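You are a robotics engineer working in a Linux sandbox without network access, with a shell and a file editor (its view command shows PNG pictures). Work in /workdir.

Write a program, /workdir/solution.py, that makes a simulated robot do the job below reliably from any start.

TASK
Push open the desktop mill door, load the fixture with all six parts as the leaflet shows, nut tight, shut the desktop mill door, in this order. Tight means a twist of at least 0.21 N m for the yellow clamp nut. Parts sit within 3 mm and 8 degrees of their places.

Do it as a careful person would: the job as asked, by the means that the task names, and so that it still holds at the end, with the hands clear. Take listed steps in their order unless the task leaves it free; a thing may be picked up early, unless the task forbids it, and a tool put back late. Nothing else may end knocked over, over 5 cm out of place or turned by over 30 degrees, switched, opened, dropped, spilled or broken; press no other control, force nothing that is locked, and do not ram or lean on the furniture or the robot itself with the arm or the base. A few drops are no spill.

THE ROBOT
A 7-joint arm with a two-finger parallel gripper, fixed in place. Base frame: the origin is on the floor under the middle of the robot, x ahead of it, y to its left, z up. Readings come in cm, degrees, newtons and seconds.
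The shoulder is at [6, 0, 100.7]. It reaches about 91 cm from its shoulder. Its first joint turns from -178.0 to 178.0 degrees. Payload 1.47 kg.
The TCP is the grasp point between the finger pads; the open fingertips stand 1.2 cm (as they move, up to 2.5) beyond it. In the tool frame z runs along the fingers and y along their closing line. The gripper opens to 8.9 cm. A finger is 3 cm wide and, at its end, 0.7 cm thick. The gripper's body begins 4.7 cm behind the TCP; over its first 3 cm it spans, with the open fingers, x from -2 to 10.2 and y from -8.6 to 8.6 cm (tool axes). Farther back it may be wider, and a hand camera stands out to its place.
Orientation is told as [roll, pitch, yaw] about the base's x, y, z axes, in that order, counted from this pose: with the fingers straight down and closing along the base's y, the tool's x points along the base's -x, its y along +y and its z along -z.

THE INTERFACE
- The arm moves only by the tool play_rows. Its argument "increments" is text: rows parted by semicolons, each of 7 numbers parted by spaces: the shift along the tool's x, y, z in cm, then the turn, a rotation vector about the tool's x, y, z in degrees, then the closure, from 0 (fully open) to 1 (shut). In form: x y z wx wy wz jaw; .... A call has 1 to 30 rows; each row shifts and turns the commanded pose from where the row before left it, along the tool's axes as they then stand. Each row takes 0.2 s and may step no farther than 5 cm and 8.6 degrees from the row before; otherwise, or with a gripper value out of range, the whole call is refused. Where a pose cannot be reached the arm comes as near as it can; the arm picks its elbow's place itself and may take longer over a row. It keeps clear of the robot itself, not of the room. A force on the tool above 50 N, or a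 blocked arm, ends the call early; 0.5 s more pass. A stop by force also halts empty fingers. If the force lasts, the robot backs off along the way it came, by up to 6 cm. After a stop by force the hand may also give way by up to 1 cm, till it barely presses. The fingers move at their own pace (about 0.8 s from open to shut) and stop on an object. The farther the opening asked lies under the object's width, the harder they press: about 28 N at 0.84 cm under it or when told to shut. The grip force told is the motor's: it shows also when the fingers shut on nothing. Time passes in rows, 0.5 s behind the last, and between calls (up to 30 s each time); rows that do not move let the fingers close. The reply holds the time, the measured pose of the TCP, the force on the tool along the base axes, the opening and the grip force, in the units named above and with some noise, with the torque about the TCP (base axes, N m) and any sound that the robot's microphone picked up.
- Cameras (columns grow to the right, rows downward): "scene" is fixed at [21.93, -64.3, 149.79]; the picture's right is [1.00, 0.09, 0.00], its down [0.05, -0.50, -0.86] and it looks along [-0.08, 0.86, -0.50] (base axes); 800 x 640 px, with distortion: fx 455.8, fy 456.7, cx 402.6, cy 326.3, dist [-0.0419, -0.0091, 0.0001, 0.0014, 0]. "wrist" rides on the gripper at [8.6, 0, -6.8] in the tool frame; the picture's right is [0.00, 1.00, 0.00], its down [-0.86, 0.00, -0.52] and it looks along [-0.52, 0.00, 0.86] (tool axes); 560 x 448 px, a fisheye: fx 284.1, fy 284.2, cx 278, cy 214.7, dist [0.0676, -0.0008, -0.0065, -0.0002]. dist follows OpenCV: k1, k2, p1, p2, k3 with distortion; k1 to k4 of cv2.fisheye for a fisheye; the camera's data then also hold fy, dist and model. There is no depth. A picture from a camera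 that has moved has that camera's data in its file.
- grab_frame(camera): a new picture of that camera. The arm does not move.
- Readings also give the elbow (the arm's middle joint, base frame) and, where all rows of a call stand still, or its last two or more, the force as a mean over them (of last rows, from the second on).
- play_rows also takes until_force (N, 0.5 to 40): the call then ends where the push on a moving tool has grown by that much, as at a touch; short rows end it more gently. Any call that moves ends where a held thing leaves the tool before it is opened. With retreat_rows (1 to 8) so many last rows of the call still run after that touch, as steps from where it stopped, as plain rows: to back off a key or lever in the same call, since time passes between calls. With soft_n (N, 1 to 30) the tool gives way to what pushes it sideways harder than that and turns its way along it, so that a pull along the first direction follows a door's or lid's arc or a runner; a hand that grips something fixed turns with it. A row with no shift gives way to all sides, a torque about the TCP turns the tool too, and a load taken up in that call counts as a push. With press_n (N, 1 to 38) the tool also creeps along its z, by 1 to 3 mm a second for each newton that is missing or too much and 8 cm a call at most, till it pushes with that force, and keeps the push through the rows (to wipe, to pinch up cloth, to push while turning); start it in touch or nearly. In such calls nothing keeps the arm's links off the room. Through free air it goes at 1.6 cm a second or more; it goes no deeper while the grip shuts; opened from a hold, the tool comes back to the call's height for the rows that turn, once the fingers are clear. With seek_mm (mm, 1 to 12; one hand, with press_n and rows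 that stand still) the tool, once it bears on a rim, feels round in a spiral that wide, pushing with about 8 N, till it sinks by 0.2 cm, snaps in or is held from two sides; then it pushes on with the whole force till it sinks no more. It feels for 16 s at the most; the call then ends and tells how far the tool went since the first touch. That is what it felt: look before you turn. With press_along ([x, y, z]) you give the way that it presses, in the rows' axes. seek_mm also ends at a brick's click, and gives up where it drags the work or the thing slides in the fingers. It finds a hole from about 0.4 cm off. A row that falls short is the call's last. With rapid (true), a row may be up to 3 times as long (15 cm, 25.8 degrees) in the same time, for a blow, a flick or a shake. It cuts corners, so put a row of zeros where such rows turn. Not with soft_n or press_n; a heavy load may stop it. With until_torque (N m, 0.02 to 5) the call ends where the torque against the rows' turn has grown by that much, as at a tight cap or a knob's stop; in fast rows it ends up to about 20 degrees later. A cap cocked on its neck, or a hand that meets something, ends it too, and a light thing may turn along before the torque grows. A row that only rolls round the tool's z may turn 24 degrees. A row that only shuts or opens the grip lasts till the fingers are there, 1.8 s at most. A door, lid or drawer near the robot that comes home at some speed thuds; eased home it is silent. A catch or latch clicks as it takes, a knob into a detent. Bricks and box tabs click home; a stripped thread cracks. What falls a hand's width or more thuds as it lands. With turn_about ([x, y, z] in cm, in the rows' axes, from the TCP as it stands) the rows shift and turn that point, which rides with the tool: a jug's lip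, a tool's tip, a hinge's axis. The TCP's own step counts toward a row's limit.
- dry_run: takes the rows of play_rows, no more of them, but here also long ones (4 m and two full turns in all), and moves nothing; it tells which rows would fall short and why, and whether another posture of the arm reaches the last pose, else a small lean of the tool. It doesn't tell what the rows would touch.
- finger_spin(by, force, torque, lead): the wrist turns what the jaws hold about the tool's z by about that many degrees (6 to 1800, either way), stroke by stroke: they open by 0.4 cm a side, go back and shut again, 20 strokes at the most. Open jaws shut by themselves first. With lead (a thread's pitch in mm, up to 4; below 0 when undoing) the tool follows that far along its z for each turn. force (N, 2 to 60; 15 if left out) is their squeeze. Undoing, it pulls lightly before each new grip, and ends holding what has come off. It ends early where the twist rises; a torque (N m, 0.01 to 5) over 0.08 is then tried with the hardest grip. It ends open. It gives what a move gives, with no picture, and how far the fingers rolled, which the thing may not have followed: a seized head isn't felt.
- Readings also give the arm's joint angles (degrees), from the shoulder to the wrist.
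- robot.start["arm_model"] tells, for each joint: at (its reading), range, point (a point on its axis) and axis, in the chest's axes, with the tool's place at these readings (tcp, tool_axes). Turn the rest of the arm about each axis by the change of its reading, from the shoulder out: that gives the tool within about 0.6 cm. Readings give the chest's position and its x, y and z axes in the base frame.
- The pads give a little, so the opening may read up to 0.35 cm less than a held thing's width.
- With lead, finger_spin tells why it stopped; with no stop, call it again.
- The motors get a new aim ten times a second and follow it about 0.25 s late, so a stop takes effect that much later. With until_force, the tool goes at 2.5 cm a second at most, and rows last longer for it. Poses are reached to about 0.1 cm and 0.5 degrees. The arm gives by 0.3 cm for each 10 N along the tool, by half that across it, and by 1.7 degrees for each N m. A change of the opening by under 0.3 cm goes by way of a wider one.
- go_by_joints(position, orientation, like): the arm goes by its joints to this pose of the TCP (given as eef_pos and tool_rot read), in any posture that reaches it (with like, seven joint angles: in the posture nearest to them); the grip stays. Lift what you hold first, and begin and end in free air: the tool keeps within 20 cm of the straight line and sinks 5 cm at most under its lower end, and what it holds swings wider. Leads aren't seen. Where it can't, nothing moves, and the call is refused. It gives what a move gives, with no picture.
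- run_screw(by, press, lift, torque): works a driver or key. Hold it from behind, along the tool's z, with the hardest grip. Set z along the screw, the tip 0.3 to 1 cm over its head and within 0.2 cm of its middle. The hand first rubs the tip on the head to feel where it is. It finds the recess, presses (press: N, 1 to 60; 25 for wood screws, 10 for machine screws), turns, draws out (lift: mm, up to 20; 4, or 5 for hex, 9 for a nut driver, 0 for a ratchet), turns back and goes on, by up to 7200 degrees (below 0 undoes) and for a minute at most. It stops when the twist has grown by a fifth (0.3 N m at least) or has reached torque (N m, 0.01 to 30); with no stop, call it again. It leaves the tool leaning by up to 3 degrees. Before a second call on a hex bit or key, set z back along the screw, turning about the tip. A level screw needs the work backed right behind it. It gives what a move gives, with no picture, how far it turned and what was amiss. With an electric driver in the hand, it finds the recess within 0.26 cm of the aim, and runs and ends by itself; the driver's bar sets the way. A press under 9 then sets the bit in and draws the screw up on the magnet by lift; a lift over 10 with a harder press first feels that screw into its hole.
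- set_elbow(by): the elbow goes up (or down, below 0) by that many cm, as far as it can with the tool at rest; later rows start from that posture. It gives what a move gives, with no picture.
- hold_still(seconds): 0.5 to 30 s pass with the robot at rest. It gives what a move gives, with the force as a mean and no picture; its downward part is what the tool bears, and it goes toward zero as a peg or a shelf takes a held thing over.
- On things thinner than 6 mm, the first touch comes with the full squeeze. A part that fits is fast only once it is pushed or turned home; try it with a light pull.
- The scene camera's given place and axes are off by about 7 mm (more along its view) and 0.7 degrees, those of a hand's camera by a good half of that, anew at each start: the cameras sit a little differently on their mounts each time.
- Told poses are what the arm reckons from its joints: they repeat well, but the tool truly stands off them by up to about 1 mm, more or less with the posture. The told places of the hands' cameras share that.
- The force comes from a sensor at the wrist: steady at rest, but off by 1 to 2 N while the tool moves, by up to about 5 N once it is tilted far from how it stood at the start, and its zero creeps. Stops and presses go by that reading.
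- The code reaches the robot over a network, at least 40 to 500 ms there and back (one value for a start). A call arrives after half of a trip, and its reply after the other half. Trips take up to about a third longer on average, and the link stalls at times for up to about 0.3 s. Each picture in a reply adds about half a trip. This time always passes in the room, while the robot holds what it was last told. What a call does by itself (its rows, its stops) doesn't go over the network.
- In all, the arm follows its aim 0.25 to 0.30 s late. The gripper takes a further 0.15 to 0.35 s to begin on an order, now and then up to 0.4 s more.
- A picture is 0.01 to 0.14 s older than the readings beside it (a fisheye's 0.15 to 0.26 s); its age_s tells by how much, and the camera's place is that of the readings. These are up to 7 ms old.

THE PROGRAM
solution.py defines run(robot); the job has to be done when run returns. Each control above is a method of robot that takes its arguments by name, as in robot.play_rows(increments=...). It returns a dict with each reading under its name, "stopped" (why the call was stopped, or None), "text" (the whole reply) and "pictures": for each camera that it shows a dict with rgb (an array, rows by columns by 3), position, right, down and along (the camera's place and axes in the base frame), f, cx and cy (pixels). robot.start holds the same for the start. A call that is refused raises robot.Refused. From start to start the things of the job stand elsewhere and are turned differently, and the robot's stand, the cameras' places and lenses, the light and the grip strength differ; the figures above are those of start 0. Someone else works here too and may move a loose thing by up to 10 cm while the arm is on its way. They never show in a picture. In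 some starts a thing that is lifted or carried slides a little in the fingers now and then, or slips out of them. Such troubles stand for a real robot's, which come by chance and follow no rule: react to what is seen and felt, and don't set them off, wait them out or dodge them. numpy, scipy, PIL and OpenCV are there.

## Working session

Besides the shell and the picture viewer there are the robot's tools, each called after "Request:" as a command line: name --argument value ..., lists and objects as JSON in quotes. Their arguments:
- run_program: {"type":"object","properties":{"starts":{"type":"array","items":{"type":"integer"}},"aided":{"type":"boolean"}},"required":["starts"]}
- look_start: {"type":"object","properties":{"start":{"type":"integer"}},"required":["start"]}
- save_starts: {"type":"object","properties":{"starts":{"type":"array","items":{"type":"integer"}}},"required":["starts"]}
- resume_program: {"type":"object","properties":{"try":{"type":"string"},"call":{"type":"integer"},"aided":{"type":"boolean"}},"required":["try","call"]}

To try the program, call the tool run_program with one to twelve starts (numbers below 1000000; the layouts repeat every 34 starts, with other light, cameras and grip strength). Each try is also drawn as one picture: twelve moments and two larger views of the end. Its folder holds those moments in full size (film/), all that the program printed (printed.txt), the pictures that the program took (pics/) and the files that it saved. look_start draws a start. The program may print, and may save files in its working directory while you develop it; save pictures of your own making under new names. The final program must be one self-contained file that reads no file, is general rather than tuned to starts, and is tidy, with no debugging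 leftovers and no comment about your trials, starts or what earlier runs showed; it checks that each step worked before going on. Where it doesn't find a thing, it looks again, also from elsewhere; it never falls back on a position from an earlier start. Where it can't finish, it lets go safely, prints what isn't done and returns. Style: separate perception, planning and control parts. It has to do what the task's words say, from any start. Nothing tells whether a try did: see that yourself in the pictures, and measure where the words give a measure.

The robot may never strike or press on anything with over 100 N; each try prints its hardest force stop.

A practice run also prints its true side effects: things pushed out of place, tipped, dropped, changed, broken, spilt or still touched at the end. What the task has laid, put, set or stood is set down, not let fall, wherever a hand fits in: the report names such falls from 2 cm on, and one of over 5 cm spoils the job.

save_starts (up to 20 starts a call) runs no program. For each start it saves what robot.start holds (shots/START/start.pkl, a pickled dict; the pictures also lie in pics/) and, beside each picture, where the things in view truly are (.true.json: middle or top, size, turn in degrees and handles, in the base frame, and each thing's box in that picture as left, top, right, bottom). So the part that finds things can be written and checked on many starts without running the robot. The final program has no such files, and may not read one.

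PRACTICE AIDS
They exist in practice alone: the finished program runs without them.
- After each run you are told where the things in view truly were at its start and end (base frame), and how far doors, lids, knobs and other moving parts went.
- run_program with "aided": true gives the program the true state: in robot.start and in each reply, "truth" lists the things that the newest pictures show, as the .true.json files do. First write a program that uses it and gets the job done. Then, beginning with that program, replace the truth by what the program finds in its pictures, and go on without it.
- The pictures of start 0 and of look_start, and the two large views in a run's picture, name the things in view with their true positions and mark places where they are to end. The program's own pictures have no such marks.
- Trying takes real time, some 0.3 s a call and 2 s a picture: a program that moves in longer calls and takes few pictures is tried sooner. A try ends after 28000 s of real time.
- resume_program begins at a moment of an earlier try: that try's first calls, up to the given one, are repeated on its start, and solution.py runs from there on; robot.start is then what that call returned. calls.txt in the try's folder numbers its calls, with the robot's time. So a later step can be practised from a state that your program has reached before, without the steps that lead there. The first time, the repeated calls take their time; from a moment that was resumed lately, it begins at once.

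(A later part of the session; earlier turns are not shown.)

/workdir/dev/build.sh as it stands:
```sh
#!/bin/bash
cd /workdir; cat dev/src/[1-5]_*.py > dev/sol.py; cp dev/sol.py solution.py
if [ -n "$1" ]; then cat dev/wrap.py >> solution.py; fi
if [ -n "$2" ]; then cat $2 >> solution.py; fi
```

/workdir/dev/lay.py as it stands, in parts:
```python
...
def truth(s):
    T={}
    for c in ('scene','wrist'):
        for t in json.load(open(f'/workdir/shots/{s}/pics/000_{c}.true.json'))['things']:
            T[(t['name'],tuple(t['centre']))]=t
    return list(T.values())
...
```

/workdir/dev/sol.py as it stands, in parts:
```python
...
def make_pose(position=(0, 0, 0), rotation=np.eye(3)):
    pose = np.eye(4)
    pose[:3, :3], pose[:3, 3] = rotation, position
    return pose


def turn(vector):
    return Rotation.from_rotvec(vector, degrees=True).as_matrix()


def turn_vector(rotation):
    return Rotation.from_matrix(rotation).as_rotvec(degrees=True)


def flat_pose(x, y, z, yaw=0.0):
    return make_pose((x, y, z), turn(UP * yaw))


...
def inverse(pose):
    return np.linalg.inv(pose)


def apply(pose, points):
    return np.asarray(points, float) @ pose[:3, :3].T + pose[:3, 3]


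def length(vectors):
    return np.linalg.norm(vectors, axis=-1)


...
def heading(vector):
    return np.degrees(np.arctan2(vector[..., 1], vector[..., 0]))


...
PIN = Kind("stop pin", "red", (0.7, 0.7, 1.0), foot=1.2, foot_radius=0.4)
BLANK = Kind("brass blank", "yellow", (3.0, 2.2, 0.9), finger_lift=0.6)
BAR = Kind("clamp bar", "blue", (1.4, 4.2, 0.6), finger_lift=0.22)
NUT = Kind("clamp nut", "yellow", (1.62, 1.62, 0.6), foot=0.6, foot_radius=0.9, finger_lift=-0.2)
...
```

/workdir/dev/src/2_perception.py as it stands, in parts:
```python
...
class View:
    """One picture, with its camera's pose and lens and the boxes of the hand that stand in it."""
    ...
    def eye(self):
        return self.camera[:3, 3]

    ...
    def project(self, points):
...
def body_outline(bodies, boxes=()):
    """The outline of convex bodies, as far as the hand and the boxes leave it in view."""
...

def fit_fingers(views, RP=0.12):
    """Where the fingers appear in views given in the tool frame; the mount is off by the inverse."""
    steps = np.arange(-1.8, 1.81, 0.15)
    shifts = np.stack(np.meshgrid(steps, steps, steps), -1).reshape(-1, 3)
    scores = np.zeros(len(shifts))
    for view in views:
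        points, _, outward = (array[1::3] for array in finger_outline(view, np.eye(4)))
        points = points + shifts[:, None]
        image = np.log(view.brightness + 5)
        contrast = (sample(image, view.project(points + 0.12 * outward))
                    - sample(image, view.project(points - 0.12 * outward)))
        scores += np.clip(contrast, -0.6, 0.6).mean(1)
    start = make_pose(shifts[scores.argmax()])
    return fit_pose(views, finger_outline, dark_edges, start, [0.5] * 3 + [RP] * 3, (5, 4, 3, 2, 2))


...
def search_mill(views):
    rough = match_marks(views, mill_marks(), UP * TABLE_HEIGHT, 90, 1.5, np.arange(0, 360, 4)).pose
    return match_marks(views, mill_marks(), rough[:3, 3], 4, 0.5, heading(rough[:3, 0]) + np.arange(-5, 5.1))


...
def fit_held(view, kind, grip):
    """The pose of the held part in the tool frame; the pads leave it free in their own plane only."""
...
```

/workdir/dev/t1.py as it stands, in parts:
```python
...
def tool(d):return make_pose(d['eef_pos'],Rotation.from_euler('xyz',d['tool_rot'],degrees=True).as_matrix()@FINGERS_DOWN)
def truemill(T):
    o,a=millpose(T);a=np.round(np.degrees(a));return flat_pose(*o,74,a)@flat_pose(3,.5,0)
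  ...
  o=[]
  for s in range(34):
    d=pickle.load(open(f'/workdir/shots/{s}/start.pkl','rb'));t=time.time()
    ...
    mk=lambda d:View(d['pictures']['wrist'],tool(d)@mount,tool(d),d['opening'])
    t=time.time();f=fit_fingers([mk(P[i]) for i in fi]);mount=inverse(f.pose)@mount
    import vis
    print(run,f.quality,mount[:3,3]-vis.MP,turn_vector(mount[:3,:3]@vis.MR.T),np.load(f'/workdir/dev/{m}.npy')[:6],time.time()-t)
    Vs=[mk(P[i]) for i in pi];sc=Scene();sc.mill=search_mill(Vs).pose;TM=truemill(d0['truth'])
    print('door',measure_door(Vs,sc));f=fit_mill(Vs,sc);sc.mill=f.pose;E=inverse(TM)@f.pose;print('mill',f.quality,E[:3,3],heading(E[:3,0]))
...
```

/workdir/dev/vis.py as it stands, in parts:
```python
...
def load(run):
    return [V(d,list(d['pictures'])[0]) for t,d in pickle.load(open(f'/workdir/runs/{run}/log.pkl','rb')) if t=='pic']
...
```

```bash
cd /workdir && export OMP_NUM_THREADS=1 OPENBLAS_NUM_THREADS=1 && sed -i 's/def fit_fingers(views, RP=0.12):/def fit_fingers(views):/; s/\[RP\] \* 3/[0.4] * 3/' dev/src/2_perception.py && dev/build.sh && python - <<'EOF'
p='/workdir/dev/t1.py';s=open(p).read()
s=s.replace("fit_fingers([mk(P[i]) for i in fi])","fit_fingers([View(P[i]['pictures']['wrist'],mount,np.eye(4),P[i]['opening']) for i in fi])")
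s=s.replace("for s in range(34):","for s in range(1):")
s=s.replace("sc.mill=search_mill(Vs).pose;","sc.mill=search_mill([View(p) for p in d0['pictures'].values()]).pose;Vs.append(mk(d0));")
open(p,'w').write(s)
EOF
cd dev && python t1.py; cat ../runs/007_start0/printed.txt | cut -c1-260 | tail -90
```

```text
0: q0.47 [-0.2  0.5] 2 0.3900017738342285
005_start0 0.951388888888889 [ 0.71 -0.12 -0.67] [ 0.23  0.26 -0.4 ] [ 0.72 -0.16 -0.65  0.13  0.24 -0.57] 0.7243032455444336
door 1.3322676295501878e-15
mill 0.637515059556283 [-0.01 -0.01  0.16] -0.1329883655184964
leaf [59.78  4.24 74.16] -3.132988365518496 0.15146684646606445
   stop pin [34.96 27.8  76.25] 0 [ 0.06 -0.1 ]
   stop pin [41.2  28.26 76.26] 0 [-0.   -0.14]
   clamp nut [29.85 10.83 75.25] 0 [ 0.05 -0.07]
   brass blank [39.47 21.54 74.93] 1 [-0.03 -0.06]
   brass blank [50.92 26.57 74.93] 1 [ 0.02 -0.03]
   clamp bar [50.66 15.15 74.68] 0 [-0.04 -0.05]
1.5228867530822754
fix [3] 1.0 [ 0.03 -0.03 -0.14] -0.12
fix [4, 5] 1.0 [ 0.05 -0.04 -0.1 ] 0.15
fix [7] 1.0 [-0.01 -0.01 -0.06] -0.21
fix [8] 1.0 [ 0.01 -0.02 -0.07] -0.13
fix [10] 0.9375 [ 0.05 -0.05 -0.12] -0.37
fix [3, 5, 7, 8] 1.0 [-0.01 -0.02 -0.04] -0.07
010_start6 0.9875 [-0.44 -0.21  0.17] [-0.09  0.16 -0.13] [-0.42 -0.23  0.13 -0.15  0.19 -0.19] 0.49724793434143066
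door -1.5
mill 0.8580246913580247 [-0.17  0.17  0.11] 0.6940596337250964
leaf [  6.79 -71.67  74.11] -77.30594036627491 0.18130159378051758
   stop pin [ 11.01 -55.04  76.25] 0 [0.01 0.06]
   clamp nut [  5.51 -32.79  75.29] 0 [ 0.01 -0.09]
   brass blank [ 11.09 -41.04  74.95] 0 [-0.01 -0.04]
   brass blank [  2.11 -51.59  74.81] 0 [-0.09 -0.09]
   clamp bar [ 26.99 -45.81  74.64] 0 [-0.01 -0.11]
   stop pin [ 32.24 -32.19  76.19] 0 [ 0.04 -0.09]
1.034421682357788
start t 31.4 [33.98, 49.1, 99.88] [0.5, -0.3, 0.0] F [0.1, 0.1, 0.2] T [-0.01, 0.02, 0.0] o 5.0 0.0 {'mean force': [0.16, -0.38, 0.43]}
move [34.92 27.23 78.2 ] t 49.9 [34.9, 27.17, 78.17] [0.3, -15.1, 89.8] F [1.2, -0.3, 0.7] T [0.01, 0.17, 0.05] o 3.0 0.0 {'mean force': [1.4, -0.53, 0.57]}
grip 0.00 t 51.5 [34.91, 27.18, 78.18] [0.3, -15.1, 89.8] F [1.5, -0.5, 0.8] T [0.05, 0.19, 0.06] o 1.4 28.1 {'mean force': [1.3, -0.38, 0.66]}
move [34.92 27.23 82.2 ] t 53.2 [34.89, 27.28, 82.22] [-0.1, -15.1, 90.4] F [1.0, -0.1, 0.0] T [0.0, 0.14, 0.03] o 1.4 27.7 {'mean force': [0.98, -0.19, 0.33]}
move [45.13 54.35 84.65] t 70.2 [45.07, 54.32, 84.74] [-0.3, -15.0, 0.3] F [0.2, -0.1, -0.1] T [0.02, 0.03, 0.01] o 1.36 27.8 {'mean force': [0.08, 0.05, -0.11]}
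   TRUTH [([41.2, 28.4, 75.6], 164.0, 0), ([45.8, 54.3, 82.1], 145.0, 1)]
goal [45.13486892 54.35       83.04589055]
move [45.13 54.35 82.55] t 72.6 [45.18, 54.32, 83.95] [0.2, -14.9, -0.3] F [-0.2, 0.0, -0.2] T [-0.01, -0.01, 0.0] o 1.36 28.4 {'stopped in row 8': "the force on the tool changed by as much as was asked; the commanded pose now lies on the row's line, as far al
   TRUTH [([41.2, 28.4, 75.6], 164.0, 0), ([45.8, 54.3, 81.4], 145.0, 0)]
press t 80.7 [45.03, 54.17, 82.86] [2.4, -16.7, -1.2] F [0.6, -0.1, 0.8] T [-0.01, 0.09, 0.01] o 1.36 27.9 {'mean force': [0.17, -0.44, 7.24], 'the tool went since the first touch': [-0.12, -0.16, -0.04], 'stopped in row 8': 'it sank and bears again, or is hel
   TRUTH [([41.2, 28.4, 75.6], 164.0, 0), ([45.8, 54.3, 80.3], 145.0, 1)]
grip 2.40 t 82.7 [45.03, 54.17, 82.86] [2.4, -16.7, -1.2] F [0.4, 0.2, 0.4] T [-0.04, 0.07, 0.0] o 2.36 0.1 {'mean force': [0.39, 0.15, 0.47]}
   TRUTH [([41.2, 28.4, 75.6], 164.0, 0), ([45.8, 54.3, 80.3], 145.0, 0)]
move [41.19 27.52 78.26] t 103.7 [41.27, 27.49, 78.24] [-0.3, -20.1, 90.1] F [1.5, 0.1, 0.2] T [-0.03, 0.2, 0.08] o 2.96 0.0 {'mean force': [1.46, 0.25, 0.4]}
grip 0.00 t 105.3 [41.27, 27.48, 78.26] [-0.3, -20.1, 90.1] F [1.4, 0.1, 0.7] T [-0.03, 0.19, 0.08] o 1.4 27.4 {'mean force': [1.26, 0.15, 0.55]}
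move [41.19 27.52 82.26] t 107.0 [41.18, 27.53, 82.2] [0.0, -20.1, 89.9] F [1.4, 0.1, 0.0] T [-0.03, 0.19, 0.08] o 1.4 27.9 {'mean force': [1.23, 0.1, 0.21]}
move [44.93 45.92 84.71] t 124.0 [44.9, 45.91, 84.66] [-0.1, -19.9, 0.4] F [0.6, 0.2, -0.2] T [-0.02, 0.07, -0.01] o 1.36 27.8 {'mean force': [0.53, 0.17, -0.2]}
   TRUTH [([45.7, 45.9, 81.9], 78.0, 0), ([45.8, 54.3, 80.3], 145.0, 0)]
goal [44.92748226 45.92       83.10530344]
move [44.93 45.92 82.61] t 126.0 [44.93, 45.92, 84.3] [-0.1, -19.9, 0.4] F [0.4, 0.1, 0.3] T [-0.01, 0.04, 0.01] o 1.36 28.4 {'stopped in row 6': "the force on the tool changed by as much as was asked; the commanded pose now lies on the row's line, as far alon
   TRUTH [([45.8, 45.9, 81.5], 78.0, 0), ([45.8, 54.3, 80.3], 145.0, 0)]
press t 133.1 [44.89, 45.62, 83.04] [0.6, -21.1, 0.0] F [-0.2, 0.2, 1.0] T [-0.04, 0.03, 0.0] o 1.36 28.0 {'mean force': [0.27, 0.05, 6.97], 'the tool went since the first touch': [-0.07, -0.36, -1.24], 'stopped in row 8': 'it sank and bears again, or is held 
   TRUTH [([45.8, 45.7, 80.3], 78.0, 0), ([45.8, 54.3, 80.3], 145.0, 0)]
grip 2.40 t 134.4 [44.91, 45.63, 83.03] [0.6, -21.1, 0.0] F [0.4, 0.5, -0.1] T [-0.07, 0.04, -0.02] o 2.36 0.0 {'mean force': [0.36, 0.36, 0.07]}
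   TRUTH [([45.8, 45.7, 80.3], 78.0, 0), ([45.8, 54.3, 80.3], 145.0, 0)]
move [39.46 21.58 76.99] t 148.2 [39.46, 21.57, 77.01] [0.1, -0.2, -4.0] F [0.2, 0.2, 0.6] T [-0.04, 0.03, 0.01] o 5.96 0.2 {'mean force': [0.03, 0.34, 0.31]}
grip 0.00 t 150.4 [39.46, 21.57, 77.01] [0.1, -0.1, -4.2] F [0.1, 0.2, 0.4] T [-0.01, -0.02, 0.01] o 4.4 27.8 {'mean force': [0.3, 0.32, 0.4]}
move [39.46 21.58 80.99] t 152.1 [39.43, 21.58, 80.96] [0.1, 0.0, -4.2] F [0.1, 0.3, -3.7] T [-0.04, 0.01, 0.0] o 4.4 28.0 {'mean force': [-0.1, 0.39, -3.69]}
move [41.23 54.35 83.59] t 162.3 [41.2, 54.37, 83.61] [-0.1, -0.1, -0.1] F [-0.1, 0.3, -3.9] T [-0.04, -0.02, 0.0] o 4.4 28.1 {'mean force': [0.1, 0.31, -3.96]}
   TRUTH [([50.9, 26.6, 74.9], 99.0, 0), ([41.2, 54.4, 81.5], 90.0, 0)]
goal [41.23       54.35       82.58857033]
move [41.23 54.35 82.09] t 165.1 [41.22, 54.36, 82.5] [0.1, 0.0, -0.1] F [0.3, 0.4, -2.9] T [-0.06, 0.07, 0.0] o 4.4 28.2 {'stopped in row 10': "the force on the tool changed by as much as was asked; the commanded pose now lies on the row's line, as far along 
   TRUTH [([50.9, 26.6, 74.9], 99.0, 0), ([41.3, 54.4, 80.4], 90.0, 0)]
press t 182.6 [41.17, 54.3, 82.49] [0.1, 0.1, 1.1] F [3.1, -1.8, 7.3] T [-0.09, 0.09, -0.12] o 4.4 27.7 {'mean force': [0.99, 0.42, 3.83], 'the tool went since the first touch': [-0.07, -0.06, -0.01]}
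   TRUTH [([50.9, 26.6, 74.9], 99.0, 0), ([41.2, 54.3, 80.4], 91.0, 0)]
grip 5.40 t 184.9 [41.14, 54.44, 82.54] [0.2, 0.1, 1.2] F [0.8, 2.9, -1.1] T [0.0, 0.01, 0.03] o 5.32 0.0 {'mean force': [0.55, 1.69, -1.15]}
   TRUTH [([50.9, 26.6, 74.9], 99.0, 0), ([41.2, 54.3, 80.4], 91.0, 0)]
move [50.97 26.19 76.94] t 205.2 [50.96, 26.2, 76.98] [-0.1, -12.2, 98.8] F [0.9, 0.1, 0.0] T [-0.03, 0.13, 0.04] o 7.56 0.0 {'mean force': [1.03, -0.14, -0.06]}
grip 0.00 t 207.5 [50.97, 26.2, 76.98] [-0.1, -12.2, 98.8] F [1.0, -0.2, 0.3] T [-0.04, 0.24, 0.04] o 6.0 28.1 {'mean force': [0.97, -0.08, 0.15]}
move [50.97 26.19 80.94] t 209.2 [50.94, 26.21, 80.96] [-0.2, -11.7, 99.3] F [1.1, 0.0, -3.7] T [-0.02, 0.15, 0.04] o 6.0 27.7 {'mean force': [0.94, -0.13, -3.71]}
move [41.23 46.18 83.54] t 222.6 [41.22, 46.19, 83.5] [-0.1, -12.1, -90.0] F [-0.3, 0.3, -4.1] T [-0.03, -0.05, 0.01] o 6.0 27.3 {'mean force': [-0.39, 0.27, -4.14]}
   TRUTH [([41.2, 45.8, 81.1], -90.0, 1), ([41.2, 54.3, 80.4], 91.0, 0)]
goal [41.23       46.18175272 82.54310438]
move [41.23 46.18 82.04] t 224.5 [41.26, 46.19, 83.22] [0.0, -12.1, -90.0] F [-0.2, 0.1, -2.3] T [-0.02, -0.08, 0.01] o 6.0 27.8 {'stopped in row 5': "the force on the tool changed by as much as was asked; the commanded pose now lies on the row's line, as far 
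   TRUTH [([41.3, 45.8, 80.8], -90.0, 1), ([41.2, 54.3, 80.4], 91.0, 0)]
press t 238.2 [41.11, 46.2, 83.01] [3.1, -12.7, -90.8] F [-0.9, 0.7, -2.4] T [0.0, 0.02, 0.02] o 6.0 27.5 {'mean force': [-1.35, -0.62, 4.17], 'the tool went since the first touch': [-0.15, -0.07, -0.19], 'stopped in row 8': 'it sank and bears again, or is hel
   TRUTH [([41.2, 45.7, 80.6], -90.0, 3), ([41.2, 54.3, 80.4], 91.0, 0)]
grip 7.00 t 239.6 [41.08, 46.3, 83.04] [3.1, -12.7, -90.8] F [-1.9, 0.7, -0.5] T [-0.06, -0.01, 0.01] o 6.92 0.0 {'mean force': [-1.82, 0.23, -1.06]}
   TRUTH [([41.2, 45.7, 80.4], -90.0, 0), ([41.2, 54.3, 80.4], 91.0, 0)]
move [50.72 15.22 76.77] t 253.2 [50.7, 15.19, 76.84] [0.2, 0.4, -93.1] F [0.4, 0.4, 0.0] T [-0.06, 0.06, 0.01] o 4.36 0.1 {'mean force': [0.44, 0.42, -0.09]}
grip 0.00 t 255.2 [50.7, 15.18, 76.85] [0.1, 0.5, -93.1] F [0.6, 0.1, -0.1] T [-0.02, 0.08, 0.02] o 2.81 28.4 {'mean force': [0.51, 0.22, 0.03]}
move [50.72 15.22 80.77] t 256.9 [50.7, 15.22, 80.74] [0.1, -0.1, -92.6] F [0.4, 0.2, -2.4] T [-0.03, 0.05, 0.0] o 2.81 28.0 {'mean force': [0.19, 0.26, -2.13]}
move [41.23 50.05 87.17] t 266.9 [41.23, 50.0, 87.2] [0.1, -0.1, -90.0] F [0.4, 0.1, -2.0] T [-0.01, 0.05, 0.01] o 2.81 28.1 {'mean force': [0.23, 0.21, -2.19]}
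   TRUTH [([41.2, 50.0, 85.0], 90.0, 1)]
goal [41.23       50.05       84.17262832]
move [41.23 50.05 83.67] t 271.6 [41.23, 50.06, 84.6] [0.1, -0.1, -90.0] F [0.4, 0.6, -2.1] T [-0.11, 0.06, 0.01] o 2.81 28.5 {'stopped in row 20': "the force on the tool changed by as much as was asked; the commanded pose now lies on the row's line, as far al
   TRUTH [([41.2, 50.1, 82.4], 90.0, 1)]
grip 3.80 t 273.1 [41.24, 50.07, 84.62] [0.1, -0.1, -90.0] F [0.4, 0.4, -0.1] T [-0.07, 0.06, 0.01] o 3.76 0.0 {'mean force': [0.31, 0.43, -0.63]}
   TRUTH [([41.2, 50.1, 81.9], 89.0, 0)]
move [29.84 10.88 76.95] t 287.1 [29.92, 10.87, 76.92] [-0.2, 0.0, -30.0] F [0.6, 0.4, 0.1] T [-0.07, 0.08, 0.01] o 4.76 0.0 {'mean force': [0.71, 0.28, 0.12]}
grip 0.00 t 288.6 [29.89, 10.87, 76.89] [-0.2, 0.0, -30.0] F [0.3, 0.2, 0.1] T [-0.03, 0.05, 0.01] o 3.16 28.2 {'mean force': [0.4, 0.14, 0.05]}
move [29.84 10.88 80.95] t 290.2 [29.81, 10.86, 80.98] [0.1, -0.2, -30.0] F [0.5, 0.2, -0.6] T [-0.04, 0.07, 0.0] o 3.16 27.8 {'mean force': [0.16, 0.29, -0.08]}
move [41.23 50.05 87.35] t 300.8 [41.25, 49.99, 87.41] [-0.2, -0.1, 0.3] F [0.6, 0.1, -0.2] T [-0.03, 0.08, 0.0] o 3.12 28.0 {'mean force': [0.46, 0.25, -0.3]}
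   TRUTH [([41.2, 50.0, 85.4], 43.0, 1)]
goal [41.23       50.05       85.55043469]
move [41.23 50.05 85.05] t 303.7 [41.18, 50.0, 86.12] [-0.3, -0.1, 0.4] F [0.2, 0.2, 0.2] T [-0.06, 0.04, 0.02] o 3.12 28.0 {'stopped in row 10': "the force on the tool changed by as much as was asked; the commanded pose now lies on the row's line, as far alon
   TRUTH [([41.2, 50.0, 84.1], 43.0, 0)]
```

```bash
cd /workdir && tail -5 runs/007_start0/calls.txt | cut -c1-200; cat dev/e3.py; ls runs/008_start0 runs/009_start0; cat runs/008_start0/printed.txt | cut -c1-900
```

```text
152 299.6 s play_rows
153 300.8 s play_rows
154 300.9 s grab_frame
155 303.7 s play_rows
156 303.8 s grab_frame
Z=np.array([0,0,1.])
def run(robot):
    a=Arm(robot);a.jaw=1-5/8.9
    def pick(xy,R,w,low,via=()):
        a.loud=False
        go(a,[*a.p[:2],103],a.R)
        for y in via: go(a,[38,25,103],ori(y))
        p=tcp(xy,R,w,low);go(a,[p[0],p[1]-2,103],R);a.grip(w+1.6);go(a,p+[0,-2,10]);go(a,p+4*Z,tail=2);a.loud=True;go(a,p,until_force=5,tail=2);a.pic();a.grip(0);go(a,p+4*Z,tail=3);a.pic();a.loud=False;go(a,[p[0],p[1]-2,103])
    def place(xy,R,w,low,n,via=(),h=1.6,F=15):
        for y in via: go(a,[38,35,103],ori(y))
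        p=tcp(xy,R,w,low);go(a,[*p[:2],103],R);go(a,p+5*Z);go(a,p+h*Z,tail=2);a.loud=True;go(a,p+h*Z,tail=2);tr(a,n)
        print('goal',p);go(a,p-.5*Z,until_force=3,step=.15);tr(a,n)
        if F:a.play([[0]*6+[1]]*8,'press',press_n=F,seek_mm=3,press_along=list(-R[2]));tr(a,n)
    def free(w,n):
        a.grip(w+1);a.loud=False;go(a,a.p+5*Z);tr(a,n)
    try:
        pick((34.92,27.88),ori(90,-15),1.4,75.4,(-90,-180));place((45.78,54.35),ori(0,-15),1.4,80.25,'pin',(180,-90));free(1.4,'pin')
        pick((41.19,28.37),ori(90,-20),1.4,75.4,(-90,-180));place((45.78,45.77+.15),ori(0,-20),1.4,80.25,'pin',(180,-90));free(1.4,'pin')
        pick((39.46,21.58),ori(-4.1),4.4,74.65);place((41.23,54.35),ori(0),4.4,80.25,'blank',h=1);free(4.4,'blank')
        pick((50.9,26.62),ori(98.9,-12),6,74.6,(-90,-180));place((41.23,45.75),ori(-90,-12),6,80.2,'blank',(180,),h=1);free(6,'blank')
        pick((50.72,15.22),ori(-92.7),2.8,74.3);place((41.23,50.05),ori(-90),2.8,81.7,'bar',h=3,F=0);free(2.8,'bar')
        pick((29.84,10.88),ori(-30),3.2,74.5);place((41.23,50.05),ori(0),3.2,83.1,'nut',h=1.8,F=0)
    finally: a.save()
runs/008_start0:
calls.txt
film
film.png
log.pkl
pics
printed.txt
solution.py

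runs/009_start0:
calls.txt
film
film.png
log.pkl
pics
printed.txt
solution.py
start t 335.1 [35.28, 42.77, 91.97] [-1.2, 14.8, -49.0] F [1.2, -0.1, 0.3] T [-0.01, 0.16, 0.04] o 0.0 20.3 {'taken': ''}
spin t 337.3 [35.28, 42.78, 91.98] [-1.2, 14.8, -49.0] F [1.1, 0.0, 0.2] T [-0.02, 0.16, 0.04] o 0.0 19.8 {'mean force': [1.22, 0.09, 0.21], 'fingers rolled': 0.0, 'strokes': 0}
[164.8, -82.9, -75.0, 107.3, -68.7, 90.8, -35.9] the jaws are shut, and hold nothing
   TRUTH [([29.8, 10.9, 74.9], 10.0, 0)]
time_s: 337.3
eef_pos: [35.28, 42.78, 91.98]
tool_rot: [-1.2, 14.8, -49.0]
force: [1.1, 0.0, 0.2]
mean force: [1.22, 0.09, 0.21]
wrist_torque: [-0.02, 0.16, 0.04]
opening: 0.0
finger_force: 19.8
joint angles: [164.8, -82.9, -75.0, 107.3, -68.7, 90.8, -35.9]
elbow: [35.21, -2.71, 105.69]
chest position: [-0.0, -0.01, 100.71]
chest axes: [[1.0, 0.0, 0.0], [0.0, 1.0, 0.0], [0.0, 0.0, 1.0]]
fingers rolled: 0.0
strokes: 0
stopped: the jaws are shut, and hold nothing
```

```bash
cd /workdir/dev && cat > t3.py <<'EOF'
from t1 import *
d=pickle.load(open('/workdir/shots/0/start.pkl','rb'));print(d['arm_model']);print(d['chest position'],d['chest axes'])
for s in range(34):
    d=pickle.load(open(f'/workdir/shots/{s}/start.pkl','rb'));M=truemill(truth(s));sh=apply(inverse(M),np.array(d['chest position'])+(6,0,0))
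    print(s,sh.round(0),'stud',length(sh[:2]).round(0),'az',heading(-sh).round(0),'door',length(sh[:2]-(-15.1,18.3)).round(0),length(sh[:2]-(-15.1,-12.7)).round(0),'gate',length(sh[:2]-(-19.5,-25)).round(0),'tcp',apply(inverse(M),d['eef_pos']).round(0),d['tool_rot'],d['joint angles'])
for run in ('007_start0','010_start6'):
  for t,d in pickle.load(open(f'/workdir/runs/{run}/log.pkl','rb'))[::5]:
    if t.startswith('move'):print(np.round(d['eef_pos']),np.round(d['tool_rot']),np.round(d['joint angles']),d["joints allow a turn about the tool's z of"])
EOF
python t3.py
```

```text
{'at': [43.11, 1.97, 1.61, 99.66, -0.01, 78.35, -135.25], 'range': [[-175.0, 175.0], [-116.0, 118.0], [-175.0, 175.0], [-3.0, 181.0], [-175.0, 175.0], [-95.0, 178.0], [-175.0, 175.0]], 'point': [[6.0, 0.0, 0.0], [6.0, 0.0, 0.0], [6.73, 0.69, 29.28], [10.46, 4.38, 29.1], [35.41, 29.08, 29.79], [35.41, 29.08, 29.79], [40.81, 34.44, 20.1]], 'axis': [[0.0, 0.0, 1.0], [-0.6833, 0.7301, 0.0], [0.025, 0.0234, 0.9994], [-0.7036, 0.7106, 0.001], [0.6959, 0.6894, -0.2014], [-0.7037, 0.7105, 0.0008], [-0.0002, 0.0009, -1.0]], 'slides': [False, False, False, False, False, False, False], 'tcp': [40.8, 34.45, 5.12], 'tool_axes': [[-1.0, 0.0005, 0.0002], [0.0005, 1.0, 0.0009], [-0.0002, 0.0009, -1.0]]}
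[-0.0, -0.01, 100.71] [[1.0, 0.0, 0.0], [0.0, 1.0, 0.0], [0.0, 0.0, 1.0]]
0 [-35. -50.  27.] stud 61.0 az 55.0 door 71.0 42.0 gate 30.0 tcp [ -0. -16.  32.] [0.1, 0.0, 0.0] [43.1, 2.0, 1.6, 99.7, 0.0, 78.4, -135.2]
1 [-40. -55.  27.] stud 68.0 az 54.0 door 78.0 49.0 gate 36.0 tcp [-11. -25.  38.] [0.0, -0.1, 0.0] [43.5, -10.8, 2.5, 104.2, 0.4, 86.5, -134.1]
2 [-50. -45.  27.] stud 67.0 az 42.0 door 72.0 48.0 gate 37.0 tcp [ -3. -44.  30.] [0.0, -0.1, 0.0] [-105.1, -53.0, 71.8, 102.3, 49.9, 96.6, 144.0]
3 [-41. -39.  27.] stud 57.0 az 43.0 door 63.0 37.0 gate 26.0 tcp [ -8. -25.  32.] [0.1, 0.1, 0.0] [-67.1, -23.1, -0.2, 124.7, -0.1, 78.5, 112.7]
4 [-41. -49.  27.] stud 64.0 az 50.0 door 72.0 45.0 gate 32.0 tcp [ -4. -35.  32.] [0.0, 0.0, 0.0] [-67.7, -15.5, -1.5, 118.3, -0.4, 77.2, 111.0]
5 [-35. -55.  27.] stud 65.0 az 57.0 door 76.0 47.0 gate 34.0 tcp [  4. -27.  38.] [0.0, 0.0, 0.0] [30.3, 1.8, 5.8, 89.9, -0.2, 88.3, -143.8]
6 [-51. -44.  27.] stud 68.0 az 41.0 door 72.0 48.0 gate 37.0 tcp [-46. -11.  38.] [0.0, 0.0, -0.1] [67.7, -49.7, -44.0, 114.2, -33.0, 103.6, -152.9]
7 [-57. -24.  27.] stud 62.0 az 23.0 door 60.0 43.0 gate 38.0 tcp [-15.  -9.  32.] [0.0, 0.0, 0.0] [64.0, -6.5, 1.0, 109.4, 0.1, 77.2, -115.0]
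8 [-50. -45.  27.] stud 67.0 az 42.0 door 72.0 48.0 gate 37.0 tcp [-38.  -8.  35.] [0.0, -0.1, 0.0] [71.8, -17.4, 0.3, 114.7, 0.0, 82.6, -107.8]
9 [-40. -45.  27.] stud 60.0 az 48.0 door 68.0 41.0 gate 29.0 tcp [-10. -31.  40.] [0.0, 0.0, 0.0] [69.3, -31.7, -30.4, 113.0, -15.5, 94.8, -138.6]
10 [-40. -50.  27.] stud 64.0 az 51.0 door 73.0 45.0 gate 32.0 tcp [-24. -19.  37.] [0.0, 0.0, 0.0] [62.1, -24.9, 0.3, 118.3, 0.1, 86.6, -117.7]
11 [-41. -44.  27.] stud 60.0 az 47.0 door 68.0 41.0 gate 29.0 tcp [-13. -13.  40.] [0.0, 0.1, -0.2] [-29.8, -10.2, -11.1, 98.8, -2.0, 91.3, 139.4]
12 [-35. -55.  27.] stud 65.0 az 57.0 door 76.0 47.0 gate 34.0 tcp [ -2. -30.  36.] [0.0, 0.0, 0.0] [44.4, -13.0, -6.4, 108.5, -1.5, 84.4, -141.6]
13 [-52. -29.  27.] stud 60.0 az 29.0 door 60.0 40.0 gate 33.0 tcp [-14. -19.  31.] [0.0, 0.0, 0.1] [59.1, -16.0, 0.3, 119.3, 0.0, 76.7, -120.7]
14 [-35. -50.  27.] stud 61.0 az 55.0 door 71.0 42.0 gate 30.0 tcp [-10. -11.  30.] [0.0, 0.0, 0.0] [55.3, -3.1, 1.8, 108.5, 0.1, 74.7, -122.9]
15 [-40. -40.  27.] stud 57.0 az 45.0 door 63.0 37.0 gate 26.0 tcp [  1. -15.  35.] [0.0, 0.0, 0.0] [27.9, 0.8, 3.7, 96.6, -0.1, 82.7, -148.5]
16 [-35. -50.  27.] stud 61.0 az 55.0 door 71.0 42.0 gate 30.0 tcp [-35. -13.  41.] [0.0, 0.0, 0.0] [88.6, -18.7, 1.2, 106.5, 0.4, 92.2, -90.2]
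17 [-46. -44.  27.] stud 64.0 az 44.0 door 70.0 44.0 gate 33.0 tcp [-18.  -9.  38.] [0.1, -0.1, 0.1] [-27.2, -5.5, -11.3, 97.8, -1.0, 87.6, 141.6]
18 [-45. -40.  27.] stud 60.0 az 42.0 door 66.0 41.0 gate 30.0 tcp [-32.   0.  32.] [0.0, 0.0, 0.0] [71.0, -10.8, 0.4, 112.5, 0.1, 78.3, -108.6]
19 [-45. -40.  27.] stud 60.0 az 41.0 door 66.0 41.0 gate 30.0 tcp [-9. -9. 33.] [0.0, 0.0, 0.1] [39.9, 0.1, 0.5, 99.3, 0.0, 80.6, -139.8]
20 [-57. -14.  27.] stud 59.0 az 14.0 door 53.0 42.0 gate 39.0 tcp [-21.  18.  38.] [-0.1, 0.1, -0.1] [85.1, 1.1, 1.8, 90.8, 0.0, 88.1, -93.0]
21 [-60. -35.  27.] stud 70.0 az 30.0 door 70.0 50.0 gate 42.0 tcp [-30. -21.  31.] [0.0, 0.1, 0.0] [67.9, -34.3, -32.0, 128.6, -17.5, 81.9, -136.8]
22 [-62. -31.  27.] stud 69.0 az 26.0 door 68.0 50.0 gate 43.0 tcp [-22. -22.  34.] [0.0, 0.0, 0.0] [-41.6, -13.3, 7.8, 112.6, 1.8, 80.6, 145.7]
23 [-55. -40.  27.] stud 68.0 az 36.0 door 71.0 49.0 gate 39.0 tcp [-20. -45.  39.] [-0.2, 0.0, 0.2] [-90.8, -49.0, 47.2, 110.3, 34.8, 104.5, 134.3]
24 [-40. -55.  27.] stud 68.0 az 54.0 door 77.0 49.0 gate 36.0 tcp [-15. -19.  35.] [0.0, 0.0, 0.1] [54.1, -7.7, 0.4, 104.9, 0.1, 82.7, -125.6]
25 [-35. -55.  27.] stud 65.0 az 57.0 door 76.0 47.0 gate 34.0 tcp [  3. -54.  31.] [0.0, 0.0, 0.1] [79.2, -45.4, -55.3, 120.8, -35.9, 89.4, -145.8]
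26 [-40. -40.  27.] stud 57.0 az 45.0 door 63.0 37.0 gate 26.0 tcp [ -5. -15.  34.] [0.0, 0.0, 0.0] [39.0, -9.7, -3.4, 108.3, -0.6, 81.4, -144.3]
27 [-55. -30.  27.] stud 63.0 az 29.0 door 63.0 44.0 gate 36.0 tcp [-15. -49.  34.] [0.0, 0.0, 0.0] [-44.1, -7.5, 16.7, 105.7, 2.1, 81.5, 152.1]
28 [-52. -29.  27.] stud 60.0 az 29.0 door 60.0 40.0 gate 33.0 tcp [-13. -33.  40.] [0.0, -0.1, -0.1] [43.1, -15.7, -3.1, 104.9, -0.9, 90.7, -139.8]
29 [-45. -40.  27.] stud 60.0 az 42.0 door 66.0 41.0 gate 30.0 tcp [-15. -27.  39.] [-0.3, -0.1, -0.1] [73.4, -35.2, -33.3, 114.3, -18.8, 96.0, -136.8]
30 [-45. -40.  27.] stud 60.0 az 42.0 door 66.0 41.0 gate 30.0 tcp [-16.  -8.  37.] [0.0, 0.0, 0.0] [45.5, -8.3, 1.4, 103.0, 0.2, 85.4, -133.1]
31 [-52. -29.  27.] stud 60.0 az 29.0 door 60.0 40.0 gate 33.0 tcp [-19. -18.  37.] [0.1, 0.0, 0.0] [63.3, -24.4, 0.2, 117.6, 0.1, 86.8, -116.5]
32 [-35. -50.  27.] stud 61.0 az 55.0 door 71.0 42.0 gate 30.0 tcp [-35. -11.  33.] [0.0, -0.1, 0.1] [88.4, -17.4, 0.9, 118.1, 0.2, 79.2, -90.8]
33 [-35. -45.  27.] stud 57.0 az 52.0 door 66.0 38.0 gate 25.0 tcp [-24. -14.  34.] [0.0, 0.1, -0.1] [69.3, -28.2, 0.1, 124.4, 0.1, 83.8, -110.4]
[ 38.  35. 103.] [ -0.  -0. -90.] [ 30.  -1.  17. 108.   0.  73. -43.] [210.0, -130.0]
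[ 38.  25. 103.] [   0.    0. -180.] [ 11. -15.  24. 121.   6.  73.  32.] [170.0, -210.0]
[41. 27. 78.] [ -0. -20.  90.] [  6.  13.  30. 142.  34.  18.  92.] [90.0, -340.0]
[ 41.  26. 103.] [  0. -20.  90.] [  2. -18.  23. 126.  28.  64. 103.] [100.0, -290.0]
[45. 46. 85.] [ -0. -20.  -0.] [ 24.  31.  34. 104. -48.  47. -94.] [330.0, -90.0]
[ 45.  46. 103.] [  0. -20.   0.] [  20.   18.   42.   92.  -32.   66. -110.] [290.0, -70.0]
[39. 22. 77.] [ 0. -0. -4.] [   2.   10.   29.  144.  -11.   27. -135.] [320.0, -80.0]
[ 39.  20. 103.] [ 0.  0. -4.] [   2.  -19.   24.  124.    8.   74. -153.] [280.0, -20.0]
[ 38.  25. 103.] [  0.  -0. 180.] [ -4. -18.  37. 121.  11.  74.  29.] [170.0, -210.0]
[51. 26. 77.] [ -0. -12.  99.] [ -3.  29.  31. 121.  -5.  30. 109.] [100.0, -320.0]
[ 51.  24. 103.] [  0. -12.  99.] [-13.   5.  38. 104.  10.  70. 103.] [70.0, -280.0]
[41. 46. 84.] [ -0. -12. -90.] [ 20.  49.  51.  83. -43.  79. -12.] [200.0, -170.0]
[ 51.  13. 103.] [  0.   0. -92.] [-39.  -4.  54. 109.   4.  73. -74.] [290.0, -100.0]
[ 41.  50. 103.] [  0.   0. -90.] [ 22.  39.  54.  66. -31.  89. -20.] [210.0, -160.0]
[41. 50. 85.] [  0.  -0. -90.] [ 18.  46.  50.  88. -38.  64. -14.] [210.0, -170.0]
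[ 41.  50. 103.] [ -0.   0. -90.] [ 22.  38.  53.  67. -29.  88. -20.] [210.0, -160.0]
[30. 11. 77.] [ -0.   0. -30.] [  -4.  -15.   34.  170.   20.   24. -139.] [130.0, -40.0]
[ 30.   9. 103.] [  0.   0. -30.] [  -5.  -48.   17.  143.   13.   84. -145.] [50.0, -140.0]
[ 14. -48.  96.] [  -0.   -0. -110.] [  25.  -52.  -81.  110.  -52.   84. -114.] [320.0, -70.0]
[ 16. -42.  90.] [-0.  0. -0.] [-14.  -5. -62. 131.  -6.  51. 108.] [70.0, -320.0]
```

```bash
cd /workdir/dev && export OMP_NUM_THREADS=1 && cat > t4.py <<'EOF'
from t1 import *
import vis
L=pickle.load(open('/workdir/runs/007_start0/log.pkl','rb'));P=[d for t,d in L if t=='pic']
x=np.load('/workdir/dev/m0.npy');mount=make_pose(vis.MP+x[:3],turn(x[3:6])@vis.MR)
mk=lambda d:View(d['pictures']['wrist'],tool(d)@mount,tool(d),d['opening'])
out=[]
for kind,g,pose,ids in ((PIN,0,flat_pose(34.92,27.88,76.2),(1,2)),(BLANK,12,flat_pose(39.46,21.58,74.9,-4.1),(13,14)),(BLANK,18,flat_pose(50.9,26.62,74.9,8.9),(19,20)),(BAR,24,flat_pose(50.72,15.22,74.6,-2.7),(25,26)),(NUT,29,flat_pose(29.84,10.88,75.2),(30,31))):
    grip=inverse(tool(P[g]))@pose;print(kind.name,grip[:3,3]);grip[1,3]=0
    for i in ids:
        v=mk(P[i]);t=time.time();f=fit_held(v,kind,grip);print(i,round(f.quality,2),f.pose[:3,3]-grip[:3,3],turn_vector(f.pose[:3,:3]@grip[:3,:3].T),time.time()-t)
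        for sh,a in (((.3,0,.3),0),((-.4,0,-.2),6),((0,0,-.4),-8)):
            g2=make_pose(grip[:3,3]+sh,turn((0,a,0))@grip[:3,:3]);f2=fit_held(v,kind,g2);print('     ',round(f2.quality,2),f2.pose[:3,3]-grip[:3,3],turn_vector(f2.pose[:3,:3]@grip[:3,:3].T))
        im=cv2.resize(P[i]['pictures']['wrist']['rgb'][:,:,::-1].copy(),None,fx=1.6,fy=1.6)
        for p in v.project(body_outline([kind.solid if kind is NUT else kind.body])(v,v.tool@f.pose)[0]):cv2.circle(im,tuple(np.round(p*1.6).astype(int)),1,(0,255,0),-1)
        out.append(im[200:600,270:630])
cv2.imwrite('a.png',np.vstack([np.hstack(out[::2]),np.hstack(out[1::2])]))
EOF
python t4.py
```

```text
stop pin [-0.17 -0.03  2.09]
1 0.81 [-0.06  0.01  0.19] [-0.   -2.47  0.  ] 0.03454184532165527
      0.77 [-0.06  0.01  0.19] [-0.   -2.36  0.  ]
      0.72 [-0.07  0.01  0.19] [-0.   -0.54  0.  ]
      0.77 [-0.01  0.01  0.14] [-0.   -6.41  0.  ]
2 0.74 [-0.2  -0.    0.33] [-0.   -2.51  0.  ] 0.03515362739562988
      0.71 [-0.39 -0.    0.96] [ -0.   -33.42  -0.  ]
      0.8 [-0.28 -0.    0.42] [-0.   -1.03  0.  ]
      0.67 [-0.32 -0.    0.86] [ -0.01 -32.9   -0.  ]
brass blank [0.01 0.01 2.11]
13 0.94 [-0.09 -0.    0.04] [ 0.02  0.37 -0.03] 0.008049726486206055
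      0.95 [-0.12 -0.    0.09] [ 0.02  0.06 -0.04]
      0.95 [-0.12 -0.    0.09] [ 0.02  0.06 -0.04]
      0.95 [-0.12 -0.    0.08] [ 0.02  0.06 -0.04]
14 0.97 [-0.03 -0.    0.05] [ 0.01 -0.16 -0.03] 0.007428884506225586
      0.98 [-0.08  0.    0.11] [ 0.01 -0.74 -0.03]
      0.98 [-0.08  0.    0.11] [ 0.01 -0.73 -0.03]
      0.98 [-0.08  0.    0.11] [ 0.   -0.75 -0.03]
brass blank [ 0.02 -0.    2.12]
19 0.9 [-0.03  0.01  0.01] [-0.01  1.07  0.01] 0.006964445114135742
      0.9 [-0.    0.01 -0.02] [-0.01  1.52  0.01]
      0.9 [ 0.    0.01 -0.02] [-0.02  1.55  0.01]
      0.9 [ 0.    0.01 -0.02] [-0.01  1.53  0.01]
20 0.9 [ 0.03 -0.    0.38] [-0.02 -0.17  0.01] 0.04829049110412598
      0.92 [0.07 0.   0.33] [-0.01  0.18  0.03]
      0.9 [ 0.03 -0.    0.39] [-0.02 -0.16  0.01]
      0.9 [ 0.03 -0.    0.38] [-0.02 -0.17  0.01]
clamp bar [0.02 0.01 2.24]
25 0.95 [0.01 0.   0.01] [0.   0.32 0.05] 0.007711887359619141
      0.95 [-0.    0.01  0.02] [0.   0.3  0.05]
      0.95 [-0.    0.01  0.02] [-0.    0.3   0.05]
      0.95 [-0.    0.01  0.02] [0.   0.3  0.05]
26 0.92 [0.02 0.   0.01] [-0.    0.23  0.08] 0.006878852844238281
      0.93 [0.02 0.   0.01] [-0.    0.26  0.08]
      0.93 [0.02 0.   0.01] [-0.01  0.27  0.08]
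      0.92 [0.02 0.   0.01] [0.   0.26 0.08]
clamp nut [ 0.07 -0.03  1.72]
30 0.97 [-0.11 -0.    0.03] [-0.    0.03  0.  ] 0.0064618587493896484
      1.0 [-0.29 -0.    0.23] [-0.   -3.19 -0.  ]
      1.0 [-0.29 -0.    0.22] [-0.   -3.09 -0.  ]
      1.0 [-0.29 -0.    0.23] [-0.   -3.27 -0.  ]
31 1.0 [-0.35  0.    0.29] [-0.   -4.54 -0.  ] 0.03917837142944336
      1.0 [-0.38  0.01  0.32] [-0.   -4.84  0.  ]
      1.0 [-0.35  0.    0.29] [-0.   -4.39 -0.  ]
      1.0 [-0.35  0.    0.3 ] [-0.  -4.7 -0. ]
```

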